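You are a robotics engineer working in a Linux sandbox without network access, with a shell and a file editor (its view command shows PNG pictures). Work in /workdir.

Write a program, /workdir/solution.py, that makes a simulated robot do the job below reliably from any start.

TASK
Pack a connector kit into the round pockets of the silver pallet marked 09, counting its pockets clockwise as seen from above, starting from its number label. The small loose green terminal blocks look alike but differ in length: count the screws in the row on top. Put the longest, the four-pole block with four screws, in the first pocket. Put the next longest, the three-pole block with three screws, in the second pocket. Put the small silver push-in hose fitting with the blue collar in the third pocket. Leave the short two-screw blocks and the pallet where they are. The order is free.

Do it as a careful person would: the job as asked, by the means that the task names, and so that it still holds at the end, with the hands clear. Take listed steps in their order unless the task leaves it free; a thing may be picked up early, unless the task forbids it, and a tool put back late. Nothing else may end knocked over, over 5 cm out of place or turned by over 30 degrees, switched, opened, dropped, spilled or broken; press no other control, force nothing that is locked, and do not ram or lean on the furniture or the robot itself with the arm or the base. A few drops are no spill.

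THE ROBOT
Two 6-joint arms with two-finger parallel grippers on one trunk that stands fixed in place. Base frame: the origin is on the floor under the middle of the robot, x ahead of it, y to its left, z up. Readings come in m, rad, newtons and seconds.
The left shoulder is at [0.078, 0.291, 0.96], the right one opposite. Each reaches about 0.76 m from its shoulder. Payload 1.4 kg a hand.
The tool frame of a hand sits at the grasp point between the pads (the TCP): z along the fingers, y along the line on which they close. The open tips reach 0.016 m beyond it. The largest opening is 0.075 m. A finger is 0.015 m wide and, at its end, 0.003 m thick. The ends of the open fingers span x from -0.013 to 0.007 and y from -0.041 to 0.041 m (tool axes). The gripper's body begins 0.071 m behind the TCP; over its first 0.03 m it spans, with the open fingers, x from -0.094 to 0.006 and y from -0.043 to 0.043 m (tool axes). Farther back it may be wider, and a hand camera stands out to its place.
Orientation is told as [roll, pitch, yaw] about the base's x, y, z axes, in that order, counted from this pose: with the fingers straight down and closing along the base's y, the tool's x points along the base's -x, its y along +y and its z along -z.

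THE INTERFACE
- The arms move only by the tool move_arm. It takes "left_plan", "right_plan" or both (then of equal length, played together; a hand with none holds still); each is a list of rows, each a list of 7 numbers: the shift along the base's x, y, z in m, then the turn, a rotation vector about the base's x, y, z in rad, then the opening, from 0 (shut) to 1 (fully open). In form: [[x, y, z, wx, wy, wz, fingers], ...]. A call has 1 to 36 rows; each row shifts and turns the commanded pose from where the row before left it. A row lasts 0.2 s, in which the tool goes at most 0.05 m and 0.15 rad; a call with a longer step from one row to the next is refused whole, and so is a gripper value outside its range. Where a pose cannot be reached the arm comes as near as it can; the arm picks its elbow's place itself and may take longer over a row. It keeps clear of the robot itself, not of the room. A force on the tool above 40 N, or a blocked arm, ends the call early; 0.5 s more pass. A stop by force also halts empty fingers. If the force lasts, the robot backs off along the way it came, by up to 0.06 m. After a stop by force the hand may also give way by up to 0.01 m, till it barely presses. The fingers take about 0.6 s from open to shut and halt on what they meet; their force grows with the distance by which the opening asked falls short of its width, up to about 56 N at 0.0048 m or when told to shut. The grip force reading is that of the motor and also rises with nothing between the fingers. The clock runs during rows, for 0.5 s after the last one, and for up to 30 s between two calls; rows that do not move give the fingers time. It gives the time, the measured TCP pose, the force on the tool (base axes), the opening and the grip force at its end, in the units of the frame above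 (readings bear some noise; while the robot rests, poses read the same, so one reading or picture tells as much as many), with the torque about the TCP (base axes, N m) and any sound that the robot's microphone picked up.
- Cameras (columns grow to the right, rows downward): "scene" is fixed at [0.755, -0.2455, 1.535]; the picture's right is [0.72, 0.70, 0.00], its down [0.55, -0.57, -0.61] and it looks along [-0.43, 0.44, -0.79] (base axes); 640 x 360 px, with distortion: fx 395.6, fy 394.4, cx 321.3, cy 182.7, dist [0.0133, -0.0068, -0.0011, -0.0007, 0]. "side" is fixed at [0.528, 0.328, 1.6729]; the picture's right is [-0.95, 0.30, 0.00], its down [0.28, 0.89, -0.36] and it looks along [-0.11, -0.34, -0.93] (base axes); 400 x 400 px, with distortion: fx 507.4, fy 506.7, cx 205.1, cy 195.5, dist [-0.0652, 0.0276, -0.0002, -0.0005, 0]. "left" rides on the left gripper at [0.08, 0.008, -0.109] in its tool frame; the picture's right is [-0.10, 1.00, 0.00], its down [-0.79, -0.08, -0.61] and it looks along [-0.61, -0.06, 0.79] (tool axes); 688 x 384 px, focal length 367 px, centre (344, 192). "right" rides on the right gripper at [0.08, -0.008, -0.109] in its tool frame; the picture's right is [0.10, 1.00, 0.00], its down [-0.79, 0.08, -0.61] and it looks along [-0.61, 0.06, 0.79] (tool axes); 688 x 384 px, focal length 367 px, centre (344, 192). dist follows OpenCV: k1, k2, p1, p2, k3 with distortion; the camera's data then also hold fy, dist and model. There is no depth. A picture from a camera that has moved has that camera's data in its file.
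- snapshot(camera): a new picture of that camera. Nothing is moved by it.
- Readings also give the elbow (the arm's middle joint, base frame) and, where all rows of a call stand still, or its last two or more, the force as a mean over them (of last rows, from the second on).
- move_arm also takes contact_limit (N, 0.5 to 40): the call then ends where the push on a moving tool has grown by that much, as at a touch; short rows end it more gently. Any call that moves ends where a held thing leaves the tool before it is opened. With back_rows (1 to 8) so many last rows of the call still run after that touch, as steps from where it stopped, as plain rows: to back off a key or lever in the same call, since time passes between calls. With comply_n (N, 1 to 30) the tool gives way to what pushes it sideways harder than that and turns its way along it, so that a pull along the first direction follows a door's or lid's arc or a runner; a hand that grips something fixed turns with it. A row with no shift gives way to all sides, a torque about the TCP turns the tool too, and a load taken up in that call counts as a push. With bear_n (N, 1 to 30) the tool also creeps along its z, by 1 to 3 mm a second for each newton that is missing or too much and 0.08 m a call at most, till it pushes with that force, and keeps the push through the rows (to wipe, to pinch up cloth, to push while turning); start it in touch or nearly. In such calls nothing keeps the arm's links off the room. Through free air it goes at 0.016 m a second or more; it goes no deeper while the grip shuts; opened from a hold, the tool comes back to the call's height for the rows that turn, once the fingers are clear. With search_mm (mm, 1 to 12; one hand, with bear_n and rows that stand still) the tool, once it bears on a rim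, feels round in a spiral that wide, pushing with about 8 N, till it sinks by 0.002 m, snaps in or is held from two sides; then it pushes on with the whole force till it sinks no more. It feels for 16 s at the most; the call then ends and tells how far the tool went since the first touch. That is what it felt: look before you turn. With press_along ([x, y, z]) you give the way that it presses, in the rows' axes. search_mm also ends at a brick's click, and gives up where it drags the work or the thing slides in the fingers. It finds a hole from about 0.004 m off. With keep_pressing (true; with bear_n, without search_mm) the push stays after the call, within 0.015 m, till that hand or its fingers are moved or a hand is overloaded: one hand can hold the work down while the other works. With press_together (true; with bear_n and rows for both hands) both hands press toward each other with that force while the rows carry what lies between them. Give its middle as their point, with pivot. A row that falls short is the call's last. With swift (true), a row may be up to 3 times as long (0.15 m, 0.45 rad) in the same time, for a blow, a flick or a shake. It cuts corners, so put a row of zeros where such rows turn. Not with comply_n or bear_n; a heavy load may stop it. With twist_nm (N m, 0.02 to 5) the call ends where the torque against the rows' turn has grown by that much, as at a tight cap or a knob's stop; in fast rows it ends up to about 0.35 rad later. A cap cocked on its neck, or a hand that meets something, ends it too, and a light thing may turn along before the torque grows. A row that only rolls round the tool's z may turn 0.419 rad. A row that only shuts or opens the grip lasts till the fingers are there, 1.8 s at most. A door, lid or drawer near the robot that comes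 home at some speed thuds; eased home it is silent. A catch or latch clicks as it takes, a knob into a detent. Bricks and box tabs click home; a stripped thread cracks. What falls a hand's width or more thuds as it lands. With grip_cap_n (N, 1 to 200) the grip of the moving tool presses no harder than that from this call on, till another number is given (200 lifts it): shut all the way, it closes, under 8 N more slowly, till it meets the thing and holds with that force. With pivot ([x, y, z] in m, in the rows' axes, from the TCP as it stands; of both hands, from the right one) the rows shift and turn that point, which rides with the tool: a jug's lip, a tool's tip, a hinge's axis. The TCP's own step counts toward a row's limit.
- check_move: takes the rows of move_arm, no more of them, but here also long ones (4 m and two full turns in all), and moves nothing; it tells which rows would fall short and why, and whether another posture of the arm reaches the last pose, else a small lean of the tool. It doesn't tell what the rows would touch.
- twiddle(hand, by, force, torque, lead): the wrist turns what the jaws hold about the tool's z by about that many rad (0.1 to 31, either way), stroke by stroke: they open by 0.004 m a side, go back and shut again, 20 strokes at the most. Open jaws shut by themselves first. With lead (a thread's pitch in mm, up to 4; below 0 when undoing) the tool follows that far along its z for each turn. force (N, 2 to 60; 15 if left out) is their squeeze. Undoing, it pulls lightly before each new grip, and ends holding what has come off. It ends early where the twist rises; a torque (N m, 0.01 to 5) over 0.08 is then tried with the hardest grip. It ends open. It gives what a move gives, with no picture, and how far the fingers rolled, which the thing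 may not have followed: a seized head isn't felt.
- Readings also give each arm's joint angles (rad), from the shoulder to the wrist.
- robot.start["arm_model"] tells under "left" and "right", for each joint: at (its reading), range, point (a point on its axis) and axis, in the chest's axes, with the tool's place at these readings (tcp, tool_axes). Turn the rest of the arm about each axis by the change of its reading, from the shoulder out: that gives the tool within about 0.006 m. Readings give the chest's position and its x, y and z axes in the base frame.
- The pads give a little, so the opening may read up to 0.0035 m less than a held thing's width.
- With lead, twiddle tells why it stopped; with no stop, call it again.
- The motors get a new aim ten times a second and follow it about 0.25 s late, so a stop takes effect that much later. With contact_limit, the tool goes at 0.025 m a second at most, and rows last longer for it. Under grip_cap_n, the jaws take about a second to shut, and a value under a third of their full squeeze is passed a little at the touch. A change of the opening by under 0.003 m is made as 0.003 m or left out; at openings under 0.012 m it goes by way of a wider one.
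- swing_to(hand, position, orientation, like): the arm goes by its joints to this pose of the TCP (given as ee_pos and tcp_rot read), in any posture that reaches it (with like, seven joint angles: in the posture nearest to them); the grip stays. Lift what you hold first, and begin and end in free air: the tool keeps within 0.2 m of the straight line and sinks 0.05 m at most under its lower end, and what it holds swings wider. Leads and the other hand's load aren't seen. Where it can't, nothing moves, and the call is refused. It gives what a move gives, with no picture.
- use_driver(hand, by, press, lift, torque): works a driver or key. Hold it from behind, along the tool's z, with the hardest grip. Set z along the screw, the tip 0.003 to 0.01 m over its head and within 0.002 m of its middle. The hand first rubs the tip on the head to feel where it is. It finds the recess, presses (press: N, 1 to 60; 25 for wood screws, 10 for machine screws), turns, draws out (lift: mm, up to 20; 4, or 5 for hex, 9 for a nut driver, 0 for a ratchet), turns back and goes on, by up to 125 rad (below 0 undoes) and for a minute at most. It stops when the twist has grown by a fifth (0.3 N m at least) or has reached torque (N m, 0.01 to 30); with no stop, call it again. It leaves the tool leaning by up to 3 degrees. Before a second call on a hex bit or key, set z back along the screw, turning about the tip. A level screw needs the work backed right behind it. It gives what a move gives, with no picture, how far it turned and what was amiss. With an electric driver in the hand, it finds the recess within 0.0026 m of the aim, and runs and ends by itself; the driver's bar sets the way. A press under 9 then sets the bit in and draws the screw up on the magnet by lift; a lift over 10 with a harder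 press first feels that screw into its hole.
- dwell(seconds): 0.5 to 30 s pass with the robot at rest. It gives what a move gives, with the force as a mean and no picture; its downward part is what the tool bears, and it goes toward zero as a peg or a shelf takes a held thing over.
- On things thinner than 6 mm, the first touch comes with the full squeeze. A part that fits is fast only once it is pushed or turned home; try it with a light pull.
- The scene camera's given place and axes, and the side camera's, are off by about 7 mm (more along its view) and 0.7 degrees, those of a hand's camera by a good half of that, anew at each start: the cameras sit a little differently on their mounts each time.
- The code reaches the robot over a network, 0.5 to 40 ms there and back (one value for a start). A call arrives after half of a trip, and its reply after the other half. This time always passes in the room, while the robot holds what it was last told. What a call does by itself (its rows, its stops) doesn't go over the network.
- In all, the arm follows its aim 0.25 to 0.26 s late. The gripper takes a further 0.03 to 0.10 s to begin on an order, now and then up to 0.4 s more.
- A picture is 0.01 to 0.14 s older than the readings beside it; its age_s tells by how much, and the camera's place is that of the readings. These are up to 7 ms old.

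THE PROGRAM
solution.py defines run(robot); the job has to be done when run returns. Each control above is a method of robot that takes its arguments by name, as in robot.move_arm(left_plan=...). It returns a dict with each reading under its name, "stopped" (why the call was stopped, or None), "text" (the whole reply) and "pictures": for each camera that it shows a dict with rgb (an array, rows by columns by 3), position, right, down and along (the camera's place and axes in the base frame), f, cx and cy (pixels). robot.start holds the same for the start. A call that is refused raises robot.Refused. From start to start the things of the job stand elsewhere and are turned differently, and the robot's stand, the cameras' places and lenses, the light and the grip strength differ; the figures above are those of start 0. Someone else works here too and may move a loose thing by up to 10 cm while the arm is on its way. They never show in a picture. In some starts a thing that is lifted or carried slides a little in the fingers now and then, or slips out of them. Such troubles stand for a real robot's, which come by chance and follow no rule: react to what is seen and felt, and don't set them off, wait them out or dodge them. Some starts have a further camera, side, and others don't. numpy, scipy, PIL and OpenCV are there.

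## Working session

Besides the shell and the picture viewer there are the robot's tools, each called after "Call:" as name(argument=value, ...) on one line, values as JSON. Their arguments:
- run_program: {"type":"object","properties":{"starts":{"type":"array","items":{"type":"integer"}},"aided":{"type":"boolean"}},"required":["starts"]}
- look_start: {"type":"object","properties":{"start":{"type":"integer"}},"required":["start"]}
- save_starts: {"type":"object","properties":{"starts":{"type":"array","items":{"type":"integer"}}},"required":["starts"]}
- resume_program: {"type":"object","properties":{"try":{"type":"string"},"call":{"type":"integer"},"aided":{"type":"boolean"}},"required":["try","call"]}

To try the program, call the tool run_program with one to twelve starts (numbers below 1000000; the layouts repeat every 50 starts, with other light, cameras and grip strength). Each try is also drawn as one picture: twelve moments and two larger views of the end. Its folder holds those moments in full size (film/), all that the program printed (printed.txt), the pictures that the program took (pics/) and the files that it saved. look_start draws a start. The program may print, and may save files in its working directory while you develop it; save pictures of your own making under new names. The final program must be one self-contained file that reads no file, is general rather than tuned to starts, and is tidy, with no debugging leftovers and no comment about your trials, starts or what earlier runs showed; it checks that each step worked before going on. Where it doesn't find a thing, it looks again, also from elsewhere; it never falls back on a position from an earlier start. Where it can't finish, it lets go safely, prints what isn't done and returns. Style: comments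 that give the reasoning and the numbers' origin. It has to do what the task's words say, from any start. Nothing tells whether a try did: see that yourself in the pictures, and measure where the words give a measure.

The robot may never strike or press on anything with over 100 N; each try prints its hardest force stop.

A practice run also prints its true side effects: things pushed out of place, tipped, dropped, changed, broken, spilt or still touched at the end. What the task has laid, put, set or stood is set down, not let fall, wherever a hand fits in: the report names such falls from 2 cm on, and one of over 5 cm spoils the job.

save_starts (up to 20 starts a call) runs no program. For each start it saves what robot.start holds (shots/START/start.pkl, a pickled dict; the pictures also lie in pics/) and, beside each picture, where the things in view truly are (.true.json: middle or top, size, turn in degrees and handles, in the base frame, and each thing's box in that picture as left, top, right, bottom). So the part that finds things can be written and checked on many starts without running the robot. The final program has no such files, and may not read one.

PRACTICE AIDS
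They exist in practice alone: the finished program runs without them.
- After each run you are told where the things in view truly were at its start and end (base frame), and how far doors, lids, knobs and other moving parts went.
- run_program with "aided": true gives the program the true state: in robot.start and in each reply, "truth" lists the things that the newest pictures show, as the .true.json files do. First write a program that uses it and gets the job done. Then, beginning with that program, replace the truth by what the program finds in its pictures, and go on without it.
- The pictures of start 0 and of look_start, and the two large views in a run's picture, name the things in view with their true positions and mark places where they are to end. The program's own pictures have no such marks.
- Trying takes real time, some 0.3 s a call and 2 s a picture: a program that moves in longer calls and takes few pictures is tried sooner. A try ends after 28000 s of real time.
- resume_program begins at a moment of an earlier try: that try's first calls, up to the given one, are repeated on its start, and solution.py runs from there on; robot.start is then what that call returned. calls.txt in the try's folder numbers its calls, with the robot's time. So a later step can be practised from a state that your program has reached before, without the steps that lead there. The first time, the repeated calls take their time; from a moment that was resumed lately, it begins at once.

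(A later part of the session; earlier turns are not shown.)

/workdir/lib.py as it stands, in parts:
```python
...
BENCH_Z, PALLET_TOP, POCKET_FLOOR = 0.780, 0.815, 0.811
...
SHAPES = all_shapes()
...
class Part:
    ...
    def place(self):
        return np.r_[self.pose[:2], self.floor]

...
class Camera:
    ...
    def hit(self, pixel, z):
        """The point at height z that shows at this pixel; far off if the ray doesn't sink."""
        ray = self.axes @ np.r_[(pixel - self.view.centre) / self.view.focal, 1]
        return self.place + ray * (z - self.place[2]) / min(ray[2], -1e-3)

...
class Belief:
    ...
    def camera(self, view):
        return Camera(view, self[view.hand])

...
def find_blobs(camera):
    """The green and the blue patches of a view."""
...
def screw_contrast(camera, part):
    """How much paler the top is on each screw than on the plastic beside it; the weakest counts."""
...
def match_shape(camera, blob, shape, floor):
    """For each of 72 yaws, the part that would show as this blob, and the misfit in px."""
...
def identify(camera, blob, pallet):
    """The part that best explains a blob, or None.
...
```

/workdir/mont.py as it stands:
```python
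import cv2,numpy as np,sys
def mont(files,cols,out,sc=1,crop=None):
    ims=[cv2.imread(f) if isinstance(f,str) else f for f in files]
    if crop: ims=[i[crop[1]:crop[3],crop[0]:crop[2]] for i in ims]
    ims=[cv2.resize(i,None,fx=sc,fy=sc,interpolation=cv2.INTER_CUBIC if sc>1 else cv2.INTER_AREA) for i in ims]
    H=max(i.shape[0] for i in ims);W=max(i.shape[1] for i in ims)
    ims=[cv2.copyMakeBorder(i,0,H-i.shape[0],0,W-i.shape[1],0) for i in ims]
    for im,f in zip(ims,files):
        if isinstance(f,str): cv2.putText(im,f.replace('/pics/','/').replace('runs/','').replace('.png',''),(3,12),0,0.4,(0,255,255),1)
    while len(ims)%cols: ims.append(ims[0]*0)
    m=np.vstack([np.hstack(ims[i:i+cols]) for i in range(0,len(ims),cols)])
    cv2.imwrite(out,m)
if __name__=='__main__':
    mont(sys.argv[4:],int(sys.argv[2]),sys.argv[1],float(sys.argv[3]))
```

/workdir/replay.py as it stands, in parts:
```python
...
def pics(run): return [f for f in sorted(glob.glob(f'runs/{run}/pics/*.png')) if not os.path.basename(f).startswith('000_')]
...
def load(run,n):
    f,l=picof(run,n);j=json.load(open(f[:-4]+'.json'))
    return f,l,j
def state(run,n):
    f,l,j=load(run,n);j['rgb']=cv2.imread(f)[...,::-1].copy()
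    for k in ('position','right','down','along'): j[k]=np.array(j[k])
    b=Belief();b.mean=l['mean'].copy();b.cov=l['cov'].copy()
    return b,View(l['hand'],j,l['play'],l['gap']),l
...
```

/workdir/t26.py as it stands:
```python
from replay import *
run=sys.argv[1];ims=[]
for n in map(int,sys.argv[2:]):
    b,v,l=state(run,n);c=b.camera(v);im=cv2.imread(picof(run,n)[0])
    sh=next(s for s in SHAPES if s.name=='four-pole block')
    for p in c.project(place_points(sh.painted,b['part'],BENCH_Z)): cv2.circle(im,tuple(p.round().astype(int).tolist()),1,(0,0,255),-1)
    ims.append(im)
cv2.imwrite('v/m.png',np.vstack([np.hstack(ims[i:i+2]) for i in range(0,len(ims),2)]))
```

```bash
cd /workdir && grep -n "" runs/017_start19/log.txt | cut -c1-260 | sed -n '95,230p'
```

```text
95: 100.1  part True s=1.2 e=0.21 n=24 bias=-0.9 thr(602,-28,1°,0,d26) rel [ 83.7  10.2 100.8]
96: 103.2 l to [559.9  10.8 859.5 -51.3  33.    0. ] err [0.1 0.6 0.1 0.3 0.  0. ]
97: 103.2 SNAP 59 left four[686. -60. 787.] thre[596. -40. 787.] push[595.  70. 821.] conv[569. 137. 797.]
98: 103.2  pallet False 5/5 s=1.2 [567.3 141.9 171.2]
99: 103.2  part True s=1.7 e=0.17 n=24 bias=-0.4 thr(599,-28,1°,0,d26) rel [55.4  5.3 79.4]
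100: 103.2 PLAN 0.012 0.009 thr(599,-28,1°,0,d26) ['left'] ('left', 'cost 5.4 pitch 42 twist -5', array([611. , 194.9, 811. ]))
101: 106.3 l gap 34.8 -> 34.9 z 859.4
102: 109.4 l to [593.2 -27.8 829.1  -4.3  42.    0. ] err [-0.  -0.2  1.7  0.   0.1 -0. ]
103: 109.4 SNAP 62 left four[686. -60. 787.] thre[596. -40. 787.] push[595.  70. 821.] conv[569. 137. 797.]
104: 109.4  part True s=1.1 e=0.22 n=24 bias=-0.8 thr(600,-29,1°,0,d26) rel [ 6.1  0.3 51. ]
105: 111.2 l   app [593.7 -28.2 817.1] err [-0.5 -0.7  2. ]
106: 111.2 SNAP 64 left four[686. -60. 787.] thre[596. -40. 787.] push[595.  70. 821.] conv[569. 137. 797.]
107: 111.2  part True s=1.3 e=0.21 n=24 bias=-0.8 thr(600,-29,1°,0,d26) rel [ 6.7  0.5 39.2]
108: 112.8 l   app [593.9 -28.2 808.1] err [ 0.5 -1.5  1.7]
109: 112.8 SNAP 66 left four[686. -60. 787.] thre[596. -40. 787.] push[595.  70. 821.] conv[569. 137. 797.]
110: 112.8  part True s=1.3 e=0.22 n=24 bias=-0.9 thr(600,-29,1°,0,d26) rel [ 5.6  1.5 30.1]
111: 114.1 l   app [594.3 -28.4 802.1] err [-1.4 -0.8 -1.1]
112: 115.2 l   LOW [594.3 -28.4 801.1] err [-1.4 -0.8  0. ] [-0.9 -0.1  0. ]
113: 117.3 l gap 0.0 -> 14.8 z 798.7
114: 117.3 SNAP 70 left four[686. -60. 787.] thre[595. -41. 789.] push[595.  70. 821.] conv[569. 137. 797.]
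115: 117.3  HELD chk thr [ 0.5 13.8] 1556 believed [599.6 -29.2 784.6] gap 14.8
116: 119.1 l to [592.3 -28.6 812.7  -4.4  41.8   0.1] err [-1.2  1.  -3.4  0.1 -0.3  0.2]
117: 119.1 SNAP 72 left four[686. -60. 787.] thre[594. -39. 799.] push[595.  70. 821.] conv[569. 137. 797.]
118: 119.1  HELD chk thr [ 0.1 14. ] 1608 believed [598.4 -28.1 795.2] gap 14.8
119: 124.2 l to [603.7 196.3 850.1 -10.8  42.    0. ] err [-3.4  0.7 -5.3  0.1 -0.6  0.1]
120: 124.2 SNAP 74 left four[686. -60. 787.] thre[608. 183. 836.] push[595.  70. 821.] conv[569. 137. 797.]
121: 124.2  HELD chk thr [6.9 6.2] 1624 believed [607.6 195.6 830.7] gap 14.6
122: 124.2 SNAP 75 left four[686. -60. 787.] thre[608. 183. 836.] push[595.  70. 821.] conv[569. 137. 797.]
123: 124.2  pallet True 77/91 s=2.9 [567.3 141.7 171.2]
124: 125.7 l   app [603.5 196.3 842.1] err [-2.2 -0.4  3.1]
125: 127.2 l   app [603.5 196.3 836.1] err [1.5 0.4 8.6]
126: 129.0 l   app [603.5 196.3 831.1] err [3.7 0.8 5.3]
127: 130.3 l   app [603.5 196.3 832.1] err [-0.3  0.6 -2.9]
128: 131.4 l   LOW [603.5 196.3 832.1] err [-0.3  0.6 -2.8] [-0.   0.5  0. ]
129: 131.4 SNAP 81 left four[686. -60. 787.] thre[611. 184. 821.] push[595.  70. 821.] conv[569. 137. 797.]
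130: 131.4  HELD rel thr [5.  7.3] 1508 believed [610.6 195.5 815.2] gap 14.6
131: 132.7 l gap 24.8 -> 24.5 z 829.0
132: 135.2 l to [602.9 196.8 857.  -10.9  42.4   0. ] err [-0.9 -0.3 -2.5 -0.1 -0.3 -0.1]
133: 137.9 l to [576.6 193.3 896.6 -10.8  21.    0. ] err [-1.   0.6 -0.2  0.   0.1  0.1]
134: 140.1 SNAP 86 left four[686. -60. 787.] thre[611. 184. 818.] push[595.  70. 821.] conv[569. 137. 797.]
135: 140.1  pallet True 59/60 s=0.8 [567.2 141.8 171.2]
136: 140.1  pocket three-pole block 1.9
137: 140.1  seen | kept two?(761,245,-180°,0,d44) two(676,-118,0°,0,d33) fou(689,-45,-180°,0,d29)
138: 140.1 PLAN 0.012 0.009 fou(689,-45,-180°,0,d29) ('left', 'right') ('right', 'cost 10.9 pitch 52 twist -175', array([525., -15., 780.]))
139: 146.5 l to [ 300.   470.  1000.    34.4   11.5    0. ] err [-1.4  0.5  2.4  0.1  0.1  0.1]
140: 153.2 r to [621.3 -39.8 849.7   2.   42.    0. ] err [ 0.1 -0.4  0.8 -0.3 -0.3 -0.4]
141: 153.2 SNAP 89 right four[686. -60. 787.] thre[611. 184. 818.] push[595.  70. 821.] conv[569. 137. 797.]
142: 153.2  pallet False 7/8 s=1.1 [567.2 141.8 171.2]
143: 153.2  seen two(680,-116,0°,0,d23) fou(685,-46,-180°,0,d22) | kept two?(761,245,-180°,0,d44)
144: 153.2  part True s=1.3 e=0.37 n=24 bias=-0.9 fou(688,-46,-179°,0,d22) rel [66.3 -9.3 72.2]
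145: 156.2 r to [646.5 -73.  841.5  42.1  42.    0. ] err [ 1.1  1.   2.3 -0.3  0.2  0.1]
146: 156.2 SNAP 91 right four[741. -12. 787.] thre[611. 184. 818.] push[595.  70. 821.] conv[569. 137. 797.]
147: 156.2  pallet True 32/57 s=1.5 [567.3 141.9 171.2]
148: 156.2  part False s=19.2 e=1.45 n=24 bias=-3.7 fou(688,-46,-179°,0,d22) rel [47.3 -8.9 64.7]
149: 156.2  seen thr(741,4,-170°,0,d27) | kept two?(761,245,-180°,0,d44) two(680,-116,0°,0,d23)
150: 159.1 r to [647.8 -72.1 872.   41.8  42.3   0.1] err [1.5 1.  4.6 0.4 0.3 0. ]
151: 159.1 RECOVERED
152: 162.4 r to [481.6  77.8 920.5  41.1  33.    0. ] err [ 1.6  0.2  0.2  0.1  0.3 -0.2]
153: 162.4 SNAP 94 right four[741. -12. 787.] thre[611. 184. 818.] push[595.  70. 821.] conv[569. 137. 797.]
154: 162.4  pallet True 118/125 s=1.0 [567.2 141.8 171.2]
155: 162.4  seen | kept two?(761,245,-180°,0,d44) two(680,-116,0°,0,d23) thr(741,4,-170°,0,d27)
156: 170.3 r to [ 300.  -470.  1000.   -34.4   11.5    0. ] err [ 1.3  1.  -1.2  0.3 -0.4  0.2]
157: 176.0 l to [661.3 245.2 871.6  -4.5  39.    0. ] err [-0.5  0.3  1.1 -0.  -0.1 -0.1]
158: 176.0 SNAP 97 left four[741. -12. 787.] thre[611. 184. 818.] push[595.  70. 821.] conv[569. 137. 797.]
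159: 176.0  seen | kept two(680,-116,0°,0,d23) thr(741,4,-170°,0,d27)
160: 180.0 l to [449.5 156.  966.  -19.2   6.    0. ] err [ 0.2 -0.6  2.3  0.1  0.6 -0.1]
161: 180.0 SNAP 99 left four[741. -12. 787.] thre[611. 184. 818.] push[595.  70. 821.] conv[569. 137. 797.]
162: 180.0  pallet True 113/113 s=1.1 [567.3 141.8 171.2]
163: 180.0  seen | kept two(680,-116,0°,0,d23) thr(741,4,-170°,0,d27)
164: 182.3 l to [532.9 161.3 947.  -15.4  18.    0. ] err [4.  0.  0.6 0.  0.7 0.2]
165: 182.3 SNAP 101 left four[741. -12. 787.] thre[611. 184. 818.] push[595.  70. 821.] conv[569. 137. 797.]
166: 182.3  pallet True 92/94 s=1.0 [567.3 141.8 171.2]
167: 182.3  seen | kept two(680,-116,0°,0,d23) thr(741,4,-170°,0,d27)
168: 185.2 l to [463.9  32.  947.  -32.6  18.    0. ] err [-2.3 -0.8  0.8  0.  -0.1 -0.3]
169: 185.2 SNAP 103 left four[741. -12. 787.] thre[611. 184. 818.] push[595.  70. 821.] conv[569. 137. 797.]
170: 185.2  pallet True 69/69 s=1.7 [566.9 142.3 171.2]
171: 185.2  seen | kept two(680,-116,0°,0,d23) thr(741,4,-170°,0,d27)
172: 192.0 l to [ 300.   470.  1000.    34.4   11.5    0. ] err [-1.5  0.4 -1.4 -0.1 -0.2 -0. ]
173: 196.9 r to [ 449.5 -156.   966.    19.2    6.     0. ] err [ 0.6  0.9  0.2  0.  -0.3  0.5]
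174: 196.9 SNAP 106 right four[741. -12. 787.] thre[611. 184. 818.] push[595.  70. 821.] conv[569. 137. 797.]
175: 196.9  pallet True 76/82 s=2.4 [566.8 142.1 171.2]
176: 196.9  seen | kept two(680,-116,0°,0,d23) thr(741,4,-170°,0,d27)
177: 199.2 r to [ 532.9 -161.3  947.    15.4   18.     0. ] err [ 1.2  0.2  0.4 -0.2  0.1 -0.4]
178: 199.2 SNAP 108 right four[741. -12. 787.] thre[611. 184. 818.] push[595.  70. 821.] conv[569. 137. 797.]
179: 199.2  pallet True 80/86 s=1.5 [566.8 141.9 171.2]
180: 199.2  seen | kept two(680,-116,0°,0,d23) thr(741,4,-170°,0,d27)
181: 202.0 r to [463.9 -32.  947.   32.6  18.    0. ] err [ 0.2  0.4 -0.4  0.2 -0.2  0.3]
182: 202.0 SNAP 110 right four[741. -12. 787.] thre[611. 184. 818.] push[595.  70. 821.] conv[569. 137. 797.]
183: 202.0  pallet True 94/102 s=1.6 [566.7 141.8 171.2]
184: 202.0  seen | kept two(680,-116,0°,0,d23) thr(741,4,-170°,0,d27)
185: 208.6 r to [ 300.  -470.  1000.   -34.4   11.5    0. ] err [ 0.7  1.  -1.3  0.1 -0.6  0.4]
186: 214.0 l to [373.8 109.1 966.  -30.1   6.    0. ] err [-0.5 -0.3 -0.1  0.1 -0.1  0.1]
187: 214.0 SNAP 113 left four[741. -12. 787.] thre[611. 184. 818.] push[595.  70. 821.] conv[569. 137. 797.]
188: 214.0  pallet True 102/104 s=1.4 [566.7 141.7 171.2]
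189: 214.0  seen | kept two(680,-116,0°,0,d23) thr(741,4,-170°,0,d27)
190: 217.6 l to [478.5 292.  961.9   0.    9.    0. ] err [-1.   0.3  0.1 -0.1 -0.3  0.3]
191: 217.6 SNAP 115 left four[741. -12. 787.] thre[611. 184. 818.] push[595.  70. 821.] conv[569. 137. 797.]
192: 217.6  pallet True 114/114 s=2.6 [566.2 142.4 171.2]
193: 217.6  seen | kept two(680,-116,0°,0,d23) thr(741,4,-170°,0,d27)
194: 220.2 l to [574.  243.8 934.7  -5.4  24.    0. ] err [ 1.6 -1.   2.3 -0.1  0.7 -0.2]
195: 220.2 SNAP 117 left four[741. -12. 787.] thre[611. 184. 818.] push[595.  70. 821.] conv[569. 137. 797.]
196: 220.2  pallet True 51/51 s=0.9 [566.2 142.4 171.2]
197: 220.2  seen | kept two(680,-116,0°,0,d23) thr(741,4,-170°,0,d27)
198: 223.7 l to [367.8 275.8 966.   -3.    6.    0. ] err [-3.6 -0.4 -1.6 -0.2 -0.4 -0.3]
199: 223.7 SNAP 119 left four[741. -12. 787.] thre[611. 184. 818.] push[595.  70. 821.] conv[569. 137. 797.]
200: 223.7  pallet True 75/79 s=1.1 [566.2 142.4 171.2]
201: 223.7  seen | kept two(680,-116,0°,0,d23) thr(741,4,-170°,0,d27)
202: 227.5 l to [ 300.   470.  1000.    34.4   11.5    0. ] err [-0.6  0.2 -1.2 -0.1 -0.6 -0.1]
203: 232.8 r to [ 373.8 -109.1  966.    30.1    6.     0. ] err [-1.4  0.2 -0.3 -0.1 -0.3  0.4]
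204: 232.8 SNAP 122 right four[741. -12. 787.] thre[611. 184. 818.] push[595.  70. 821.] conv[569. 137. 797.]
205: 232.8  pallet True 67/72 s=1.0 [566.3 142.4 171.2]
206: 232.8  seen | kept two(680,-116,0°,0,d23) thr(741,4,-170°,0,d27)
207: 236.4 r to [ 478.5 -292.   961.9    0.     9.     0. ] err [-0.8 -0.4 -0.1 -0.2 -0.3 -0.5]
208: 236.4 SNAP 124 right four[741. -12. 787.] thre[611. 184. 818.] push[595.  70. 821.] conv[569. 137. 797.]
209: 236.4  seen | kept two(680,-116,0°,0,d23) thr(741,4,-170°,0,d27)
210: 238.8 r to [ 574.  -243.8  934.7    5.4   24.     0. ] err [1.8 0.5 0.6 0.2 0.1 0.2]
211: 238.8 SNAP 126 right four[741. -12. 787.] thre[611. 184. 818.] push[595.  70. 821.] conv[569. 137. 797.]
212: 238.8  seen | kept two(680,-116,0°,0,d23) thr(741,4,-170°,0,d27)
213: 242.1 r to [ 367.8 -275.8  966.     3.     6.     0. ] err [-2.2  0.5  0.5  0.1 -0.2  0.2]
214: 242.1 SNAP 128 right four[741. -12. 787.] thre[611. 184. 818.] push[595.  70. 821.] conv[569. 137. 797.]
215: 242.1  pallet True 74/85 s=1.6 [566.3 142.5 171.2]
216: 242.1  seen | kept two(680,-116,0°,0,d23) thr(741,4,-170°,0,d27)
217: 245.9 r to [ 300.  -470.  1000.   -34.4   11.5    0. ] err [-1.1  1.6 -2.1  0.1 -0.7  0.1]
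218: 250.8 l to [448.8 127.3 966.    3.7   6.    0. ] err [-1.9 -0.6 -0.   0.2  0.  -0.2]
219: 250.8 SNAP 131 left four[741. -12. 787.] thre[611. 184. 818.] push[595.  70. 821.] conv[569. 137. 797.]
220: 250.8  pallet True 114/114 s=0.8 [566.3 142.5 171.2]
221: 250.8  seen | kept two(680,-116,0°,0,d23) thr(741,4,-170°,0,d27)
222: 253.1 l to [524.5 116.7 941.    7.5  21.    0. ] err [ 0.3 -0.9  0.9  0.1  0.3 -0.1]
223: 253.1 SNAP 133 left four[741. -12. 787.] thre[611. 184. 818.] push[595.  70. 821.] conv[569. 137. 797.]
224: 253.1  pallet True 84/84 s=0.9 [566.4 142.4 171.2]
225: 253.1  seen | kept two(680,-116,0°,0,d23) thr(741,4,-170°,0,d27)
226: 256.0 l to [442.8  -8.1 941.   -9.7  21.    0. ] err [-1.6 -0.9  0.1  0.  -0.2 -0.2]
227: 256.0 SNAP 135 left four[741. -12. 787.] thre[611. 184. 818.] push[595.  70. 821.] conv[569. 137. 797.]
228: 256.0  pallet True 104/105 s=1.3 [566.2 142.6 171.2]
229: 256.0  seen | kept two(680,-116,0°,0,d23) thr(741,4,-170°,0,d27)
230: 262.7 l to [ 300.   470.  1000.    34.4   11.5    0. ] err [-0.9  0.8 -1.  -0.2 -0.6 -0. ]
```

```bash
cd /workdir && python3 t26.py 017_start19 91 101 103 108 110 126 && python3 t22.py 017_start19 91 && cp v/m.png v/m2.png; python3 t26.py 017_start19 91 101 103 108 110 126
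```

```text
(no output)
```

View /workdir/v/m.png

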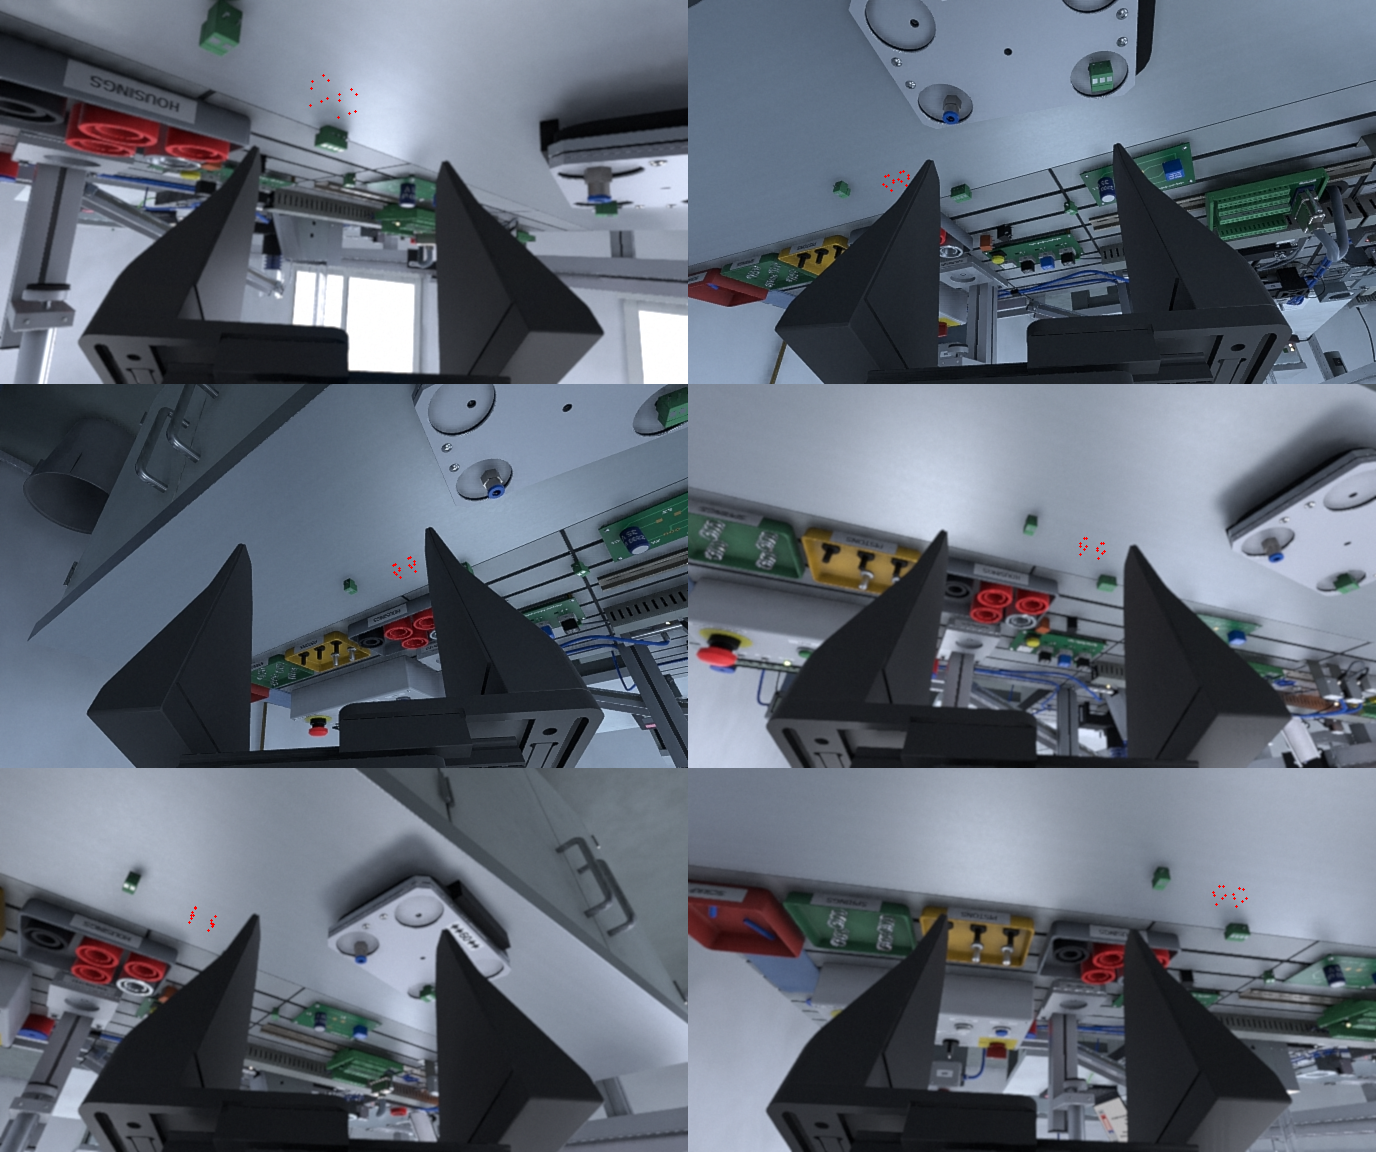

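```bash
cd /workdir && python3 t22.py 017_start19 91 101 108 126 && cat > t29.py <<'E'
from replay import *
run=sys.argv[1]
for n in map(int,sys.argv[2:]):
    b,v,l=state(run,n);c=b.camera(v)
    T={t['name']:t for t in l['truth']}
    for bl in find_blobs(c):
        if bl.colour!='green' or not bl.alone: continue
        spot=c.hit(bl.centre,.787)
        if np.linalg.norm(spot[:2]-[.745,0])>.04: continue
        el=np.degrees(np.arcsin((c.place[2]-spot[2])/np.linalg.norm(c.place-spot)))
        print(n,spot*1e3,'elev',el,'d',np.linalg.norm(c.place-spot))
        for sh in SHAPES:
            if sh.colour!='green':continue
            ps,m=match_shape(c,bl,sh,BENCH_Z);i=m.argmin()
            print('   ',sh.name,sh.fallen,f'{m[i]:.2f}',ps[i].pose*[1e3,1e3,57.3],f'{screw_contrast(c,ps[i]):.2f}' if sh.poles else '')
E
python3 t29.py 017_start19 91 126
```

```text
91 [741.7   3.2 787. ] elev 18.25324061760273 d 0.2716345324285553
    two-pole block False 1.35 [740.2   2.8 180. ] 0.03
    two-pole block True 1.16 [742.8   4.6  95. ] 
    two-pole block True 1.02 [746.6   8.    5. ] 
    three-pole block False 0.67 [742.    3.4   0. ] 0.00
    three-pole block True 0.74 [742.9   4.6   5. ] 
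    three-pole block True 1.11 [740.9   2.8   0. ] 
    four-pole block False 0.77 [742.    3.6   0. ] -0.01
    four-pole block True 1.08 [743.1   4.7 205. ] 
    four-pole block True 2.32 [735.2  -2.5   0. ] 
126 [742.5   3.4 787. ] elev 28.985103219385422 d 0.4508076566320609
    two-pole block False 0.93 [741.3   3.  175. ] -0.00
    two-pole block True 0.89 [743.1   4.1  95. ] 
    two-pole block True 0.75 [745.4   6.2   0. ] 
    three-pole block False 0.59 [741.3   2.9 185. ] 0.01
    three-pole block True 0.69 [743.2   4.1   0. ] 
    three-pole block True 0.90 [742.   3.   0.] 
    four-pole block False 0.75 [742.8   3.4   0. ] 0.01
    four-pole block True 0.95 [743.2   4.1   0. ] 
    four-pole block True 1.58 [738.6  -0.2   0. ] 
```

View /workdir/v/m.png

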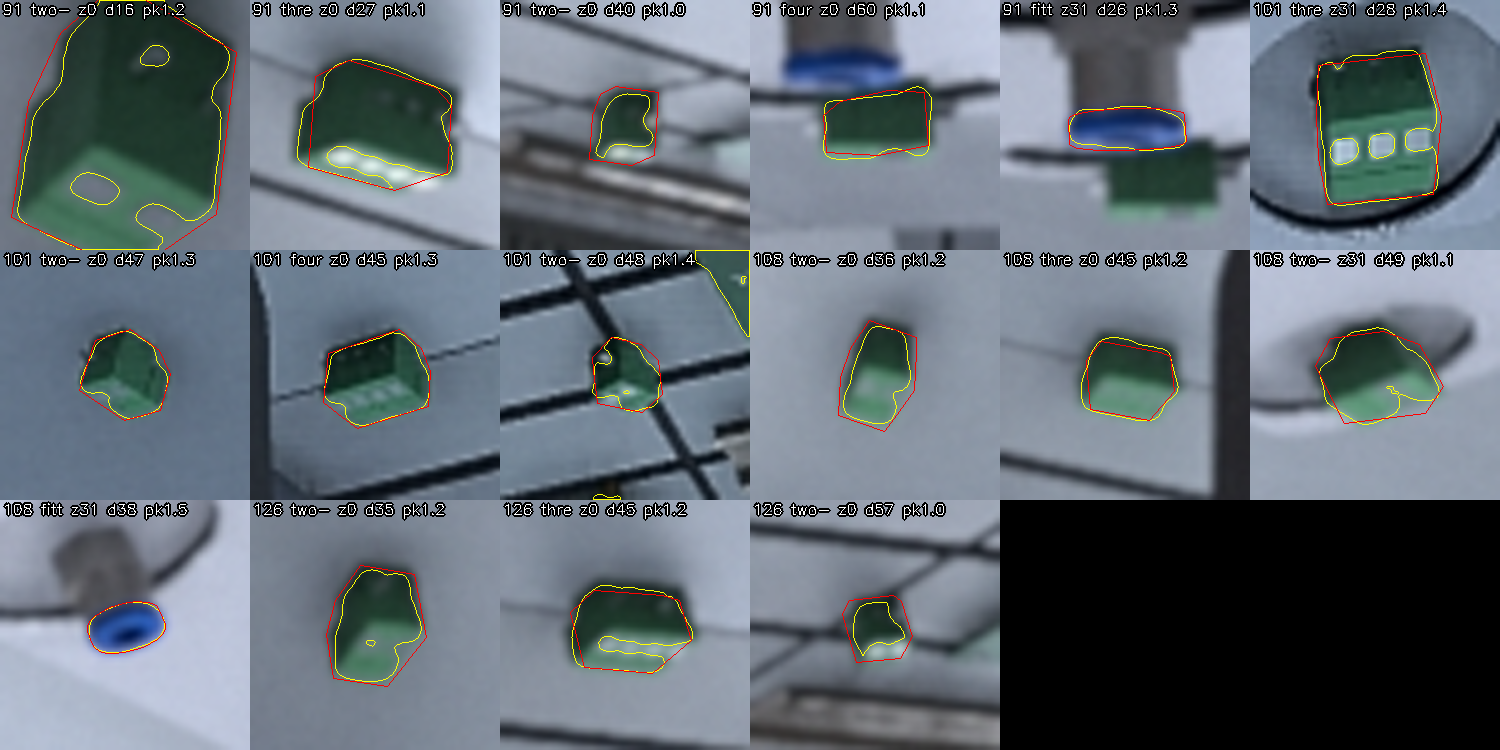

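```bash
cd /workdir && nproc && cat > t30.py <<'E'
from replay import *
from multiprocessing import Pool
KEY={'four-pole terminal block':'four-pole block','three-pole terminal block':'three-pole block','push-in fitting':'fitting'}
def work(run):
    out=[]
    try: L=pickle.load(open(f'runs/{run}/log.pkl','rb'))
    except Exception: return out
    P=pics(run)
    if len(P)<len(L): return out
    allT={}
    for i,l in enumerate(L):
        if not l['truth'] or l['cov'][24,24]>1e-3*.5 or l['gap']<.0215: continue
        b,v,_=state(run,l['n']);c=b.camera(v)
        T=[t for t in l['truth'] if 'centre' in t and ('pole' in t['name'] or 'push-in' in t['name'])]
        for bl in find_blobs(c):
            if not bl.alone: continue
            p=identify(c,bl,b['pallet'])
            if p is None or p.distance>.5: continue
            cand=[(np.linalg.norm(c.hit(bl.centre,t['centre'][2]+(.008 if 'push' in t['name'] else 0))[:2]-t['centre'][:2]),t) for t in T if ('push' in t['name'])==(bl.colour=='blue')]
            d,t=min(cand,key=lambda x:x[0],default=(9,None))
            name=None if d>.033 else KEY.get(t['name'],'two-pole block')
            out.append(dict(run=run,n=l['n'],hand=l['hand'],blob=bl,true=name,tz=t and t['centre'][2],d=d,part=(p.shape.name,p.shape.fallen,p.pose,p.floor,p.distance,p.whole),place=c.place))
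    return out
if __name__=='__main__':
    runs=[r for r in sorted(os.listdir('runs')) if r[:3] in ('011','014','017','010','009')]
    with Pool(os.cpu_count()) as pool: D=sum(pool.map(work,runs,1),[])
    pickle.dump(D,open('blobs.pkl','wb'));print(len(runs),len(D))
E
OMP_NUM_THREADS=1 OPENBLAS_NUM_THREADS=1 timeout 560 python3 t30.py; grep -ho "bias=[-0-9.]*" runs/01[47]*/log.txt | sed 's/bias=//' | python3 -c "
import sys,numpy as np;x=np.array([float(l) for l in sys.stdin]);print(len(x),x.mean(),x.std(),np.percentile(x,[5,25,50,75,95]))"
```

```text
2
35 3954
467 -0.495289079229122 0.925986522920394 [-1.4 -1.  -0.5  0.2  0.6]
```

```bash
cd /workdir && cat > t31.py <<'E'
from replay import *
from collections import Counter,defaultdict
D=pickle.load(open('blobs.pkl','rb'))
def el(d): return np.degrees(np.arcsin((d['place'][2]-d['part'][3]-.007)/d['part'][4]))
for lo,hi in ((0,.2),(.2,.25),(.25,.3),(.3,.36),(.36,.46)):
    S=[d for d in D if lo<=d['part'][4]<hi and d['part'][5] and d['blob'].colour=='green']
    print(lo,hi,len(S),sorted(Counter(((d['true'] or 'none')[:3],d['part'][0][:3]+'F'*d['part'][1]) for d in S).items()))
print()
for d in D:
    if d['part'][4]<.3 and d['part'][5] and (d['true']!=d['part'][0] or d['part'][1]):
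        print(d['run'],d['n'],d['hand'][0],d['true'],d['tz'],d['part'][0],d['part'][1],d['part'][2]*[1e3,1e3,57.3],d['part'][3],f"{d['part'][4]:.2f} el{el(d):.0f}")
E
python3 t31.py | cut -c1-330 | head -90; for r in runs/01[47]*; do echo -n "$r "; for h in left right; do awk -v h=$h '/SNAP/{cur=$4} / part True/ && cur==h {for(i=1;i<=NF;i++) if($i~/^bias=/){sub("bias=","",$i); nm=$(i+1); if(nm !~ /^fit/){s+=$i;q+=$i*$i;n++}}} END{if(n) printf "%s %.2f±%.2f(%d) ",h,s/n,sqrt(q/n-s*s/n/n),n}' $r/log.txt; done; echo; done
```

```text
0 0.2 422 [(('fou', 'fou'), 174), (('fou', 'thr'), 3), (('non', 'fouF'), 1), (('thr', 'fouF'), 1), (('thr', 'thr'), 130), (('two', 'two'), 113)]
0.2 0.25 558 [(('fou', 'fou'), 141), (('non', 'two'), 1), (('thr', 'thr'), 303), (('thr', 'two'), 7), (('thr', 'twoF'), 1), (('two', 'two'), 105)]
0.25 0.3 290 [(('fou', 'fou'), 66), (('fou', 'thr'), 9), (('non', 'fou'), 2), (('non', 'two'), 2), (('thr', 'thr'), 82), (('thr', 'two'), 4), (('two', 'two'), 125)]
0.3 0.36 485 [(('fou', 'fou'), 145), (('fou', 'thr'), 3), (('non', 'fou'), 1), (('non', 'two'), 93), (('thr', 'thr'), 65), (('thr', 'two'), 1), (('two', 'two'), 177)]
0.36 0.46 851 [(('fou', 'fou'), 109), (('fou', 'thr'), 4), (('fou', 'two'), 1), (('non', 'fou'), 4), (('non', 'fouF'), 1), (('non', 'thr'), 2), (('non', 'two'), 140), (('non', 'twoF'), 2), (('thr', 'thr'), 71), (('thr', 'two'), 8), (('two', 'fou'), 3), (('two', 'fouF'), 1), (('two', 'two'), 505)]

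011_start17 51 l None 0.821 fitting False [718.5 202.6   0. ] 0.815 0.18 el27
011_start17 77 l three-pole block 0.818 four-pole block True [728.7 240.5 100. ] 0.811 0.19 el27
011_start17 87 l None 0.821 fitting False [723.5 160.4 145. ] 0.815 0.19 el26
011_start17 87 l None 0.821 fitting False [718.5 211.7 160. ] 0.815 0.18 el27
011_start17 124 l None 0.821 fitting False [719.2 204.8 160. ] 0.815 0.19 el26
011_start2 81 r None 0.787 four-pole block False [ 741.6 -108.5  355. ] 0.78 0.26 el24
011_start2 96 r None 0.787 two-pole block False [ 715.2 -169.9    0. ] 0.78 0.21 el33
011_start2 96 r None 0.787 four-pole block False [731.  -82.1   0. ] 0.78 0.25 el26
011_start2 138 r None 0.821 fitting False [575.   75.8  20. ] 0.815 0.25 el16
011_start25 26 r None 0.79 fitting False [663.7  78.9   0. ] 0.815 0.22 el14
011_start25 33 r four-pole block 0.787 three-pole block False [692.7 -73.5  20. ] 0.78 0.15 el18
011_start25 35 r four-pole block 0.787 three-pole block False [692.5 -73.3  25. ] 0.78 0.15 el15
011_start25 119 r three-pole block 0.818 two-pole block False [646.9  92.9 345. ] 0.811 0.25 el14
011_start25 121 r three-pole block 0.818 two-pole block False [648.2  95.2 275. ] 0.811 0.25 el11
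011_start25 123 r three-pole block 0.818 two-pole block True [638.3  78.3  30. ] 0.815 0.23 el5
011_start3 37 l None 0.787 two-pole block False [767.8 101.8 205. ] 0.78 0.30 el6
011_start4 28 r three-pole block 0.787 two-pole block False [544.9  14.2   5. ] 0.78 0.28 el28
011_start4 28 r four-pole block 0.787 three-pole block False [633.6  -3.3   5. ] 0.78 0.28 el27
014_start11 57 r None 0.818 two-pole block False [595.2  77.9 335. ] 0.815 0.29 el18
014_start15 60 l None 0.79 fitting True [657.5 120.5  40. ] 0.815 0.29 el7
014_start16 57 r None 0.79 fitting False [604.9  12.7   0. ] 0.815 0.23 el13
014_start16 59 r four-pole block 0.818 three-pole block False [656.3  16.6 170. ] 0.811 0.28 el11
014_start16 61 r None 0.79 fitting False [594.8   7.1 305. ] 0.811 0.22 el11
014_start17 55 l None 0.821 fitting False [714.3 205.6  25. ] 0.815 0.20 el25
014_start18 28 r four-pole block 0.787 three-pole block False [631.  -61.8   0. ] 0.78 0.29 el34
014_start18 31 r four-pole block 0.787 three-pole block False [628.9 -60.6 350. ] 0.78 0.27 el17
014_start18 33 r three-pole block 0.787 two-pole block False [541.6 -43.3 355. ] 0.78 0.22 el20
014_start18 33 r four-pole block 0.787 three-pole block False [628.  -62.1 350. ] 0.78 0.26 el16
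014_start18 35 r three-pole block 0.787 two-pole block False [539.6 -47.  275. ] 0.78 0.21 el17
014_start18 35 r four-pole block 0.787 three-pole block False [623.4 -65.3 190. ] 0.78 0.26 el14
014_start25 35 r four-pole block 0.787 three-pole block False [691.3 -73.5 165. ] 0.78 0.15 el13
014_start25 105 r None 0.79 fitting False [698.2  74.5  60. ] 0.815 0.27 el16
014_start25 110 r three-pole block 0.818 two-pole block False [646.3  96.2 275. ] 0.811 0.25 el12
014_start25 112 r three-pole block 0.818 two-pole block False [644.   92.8 280. ] 0.811 0.25 el10
017_start19 31 r three-pole block 0.787 two-pole block False [589.6 -36.5 275. ] 0.78 0.25 el14
017_start19 33 r three-pole block 0.787 two-pole block False [589.7 -37.4 275. ] 0.78 0.25 el14
017_start19 33 r four-pole block 0.787 three-pole block False [677.5 -53.1 350. ] 0.78 0.30 el11
017_start19 35 r three-pole block 0.787 two-pole block False [586.2 -42.2 275. ] 0.78 0.24 el9
017_start19 35 r four-pole block 0.787 three-pole block False [670.9 -58.2 245. ] 0.78 0.29 el8
017_start19 66 l None 0.821 fitting True [589.8  56.2  85. ] 0.815 0.15 el7
017_start19 91 r four-pole block 0.787 three-pole block False [740.3   2.8 190. ] 0.78 0.27 el18
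017_start27 62 r three-pole block 0.818 two-pole block False [574.8  92.5 335. ] 0.811 0.29 el16
017_start29 122 l None 0.821 fitting False [621.7 107.4 160. ] 0.78 0.25 el27
017_start30 66 l None 0.79 fitting False [599.6  77.2 305. ] 0.811 0.15 el11
017_start30 68 l None 0.818 four-pole block True [652.2  69.8  80. ] 0.815 0.19 el4
runs/014_start1 left -0.44±0.35(12) right -1.22±0.10(5) 
runs/014_start10 left -0.76±0.29(5) right -0.96±0.15(5) 
runs/014_start11 left -0.83±0.31(10) right -0.90±0.15(5) 
runs/014_start12 left -0.80±0.26(5) right -1.34±0.19(5) 
runs/014_start13 left -0.85±0.32(10) right -0.42±0.27(5) 
runs/014_start15 left -1.00±0.34(10) right -0.24±0.23(5) 
runs/014_start16 right -1.19±0.25(10) 
runs/014_start17 left -1.01±0.41(9) right -0.64±0.12(5) 
runs/014_start18 left -0.88±0.37(5) right -1.42±0.07(5) 
runs/014_start2 right -1.15±0.13(8) 
runs/014_start25 left -0.80±0.42(10) right -0.78±0.28(5) 
runs/014_start8 left -0.76±0.36(10) 
runs/017_start19 left -0.76±0.19(5) right -0.90±0.00(1) 
runs/017_start20 left -0.96±0.39(5) right -0.62±0.07(5) 
runs/017_start23 left -0.49±0.36(11) right -1.30±0.09(5) 
runs/017_start24 left -0.82±0.42(10) right -1.00±0.13(5) 
runs/017_start26 left -0.82±0.28(5) right -0.80±0.13(5) 
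runs/017_start27 left -1.19±0.60(10) right -1.02±0.15(5) 
runs/017_start28 left -0.33±0.30(10) right -0.86±0.10(5) 
runs/017_start29 left -0.81±0.32(7) right -1.04±0.05(5) 
runs/017_start30 left -1.02±0.35(10) 
runs/017_start35 left -1.04±0.30(5) right -0.82±0.16(6) 
```

```bash
cd /workdir && cat > t32.py <<'E'
from replay import *
from collections import Counter,defaultdict
from multiprocessing import Pool
D=pickle.load(open('blobs.pkl','rb'))
G=defaultdict(list)
for d in D:
    if d['true'] and d['part'][4]<.46: G[d['run'],d['n']].append(d)
def work(k):
    b,v,_=state(*k);c=b.camera(v);out=[]
    for d in G[k]:
        bl=d['blob'];fl=BENCH_Z if d['tz']<.8 else POCKET_FLOOR
        if not d['part'][5] or (.792<d['tz']<.815): continue
        sh=next(s for s in SHAPES if s.name==d['true'])
        best=None
        for off in np.arange(-1,2.1,.25):
            ps,m=match_shape(c,replace(bl,extents=bl.extents+off),sh,fl)
            if best is None or m.min()<best[0]: best=m.min(),off
        el=np.degrees(np.arcsin((c.place[2]-fl-.007)/ps[0].distance))
        out.append((bl.colour=='green',ps[0].distance,el,*best))
    return out
if __name__=='__main__':
    ks=list(G)[::3]
    with Pool(2) as p: R=np.array(sum(p.map(work,ks),[]))
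    np.set_printoptions(precision=2)
    for g in (1,0):
      for lo,hi in ((0,.17),(.17,.22),(.22,.28),(.28,.36),(.36,.46)):
        for e0,e1 in ((0,20),(20,32),(32,90)):
            S=R[(R[:,0]==g)&(R[:,1]>=lo)&(R[:,1]<hi)&(R[:,2]>=e0)&(R[:,2]<e1)]
            if len(S)>3: print(g,lo,hi,e0,e1,len(S),'misfit',np.percentile(S[:,3],[50,90]),'off',np.percentile(S[:,4],[10,50,90]))
E
OMP_NUM_THREADS=1 OPENBLAS_NUM_THREADS=1 timeout 560 python3 t32.py
```

```text
1 0 0.17 0 20 32 misfit [0.44 0.68] off [0.03 1.   1.73]
1 0 0.17 20 32 55 misfit [0.45 0.59] off [0.5  1.25 1.75]
1 0 0.17 32 90 20 misfit [0.51 0.58] off [0.75 1.25 1.78]
1 0.17 0.22 0 20 25 misfit [0.35 0.63] off [-0.3   0.75  1.5 ]
1 0.17 0.22 20 32 29 misfit [0.44 0.63] off [0.   0.75 1.55]
1 0.17 0.22 32 90 68 misfit [0.5  0.77] off [0.   0.5  1.25]
1 0.22 0.28 0 20 44 misfit [0.35 0.66] off [0.25 0.75 1.93]
1 0.22 0.28 20 32 46 misfit [0.39 0.62] off [0.5 1.  1.5]
1 0.22 0.28 32 90 70 misfit [0.47 0.8 ] off [0.   0.5  1.25]
1 0.28 0.36 0 20 55 misfit [0.42 0.52] off [-0.5   0.25  1.  ]
1 0.28 0.36 20 32 60 misfit [0.34 0.53] off [0.25 0.75 1.25]
1 0.28 0.36 32 90 37 misfit [0.43 0.58] off [0.25 0.5  1.25]
1 0.36 0.46 0 20 51 misfit [0.47 0.63] off [0.   0.25 1.25]
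1 0.36 0.46 20 32 132 misfit [0.4 0.6] off [0.   0.5  0.75]
1 0.36 0.46 32 90 50 misfit [0.34 0.5 ] off [0.48 0.75 1.25]
0 0 0.17 0 20 20 misfit [0.3  0.39] off [0.   0.25 0.55]
0 0 0.17 20 32 14 misfit [0.35 0.47] off [-0.68 -0.12  0.18]
0 0 0.17 32 90 31 misfit [0.31 0.44] off [-1.  -0.5  0. ]
0 0.17 0.22 0 20 4 misfit [0.28 0.47] off [-0.77 -0.25 -0.25]
0 0.17 0.22 20 32 4 misfit [0.22 0.35] off [-0.35  0.    0.  ]
0 0.17 0.22 32 90 47 misfit [0.23 0.87] off [-1.   -0.5   0.25]
0 0.22 0.28 0 20 6 misfit [0.39 0.53] off [-0.88 -0.38  0.12]
0 0.22 0.28 20 32 19 misfit [0.21 0.27] off [-0.5  -0.25  0.  ]
0 0.22 0.28 32 90 21 misfit [0.17 0.27] off [-1.   -0.25  0.25]
0 0.28 0.36 0 20 7 misfit [0.37 0.44] off [-1.   -0.25  0.4 ]
0 0.28 0.36 20 32 9 misfit [0.16 0.2 ] off [-0.5  -0.25  0.  ]
0 0.28 0.36 32 90 21 misfit [0.18 0.42] off [-1.   -0.25  0.  ]
0 0.36 0.46 20 32 11 misfit [0.17 0.22] off [-0.5  -0.5  -0.25]
0 0.36 0.46 32 90 9 misfit [0.16 0.18] off [-0.75 -0.25  0.05]
```

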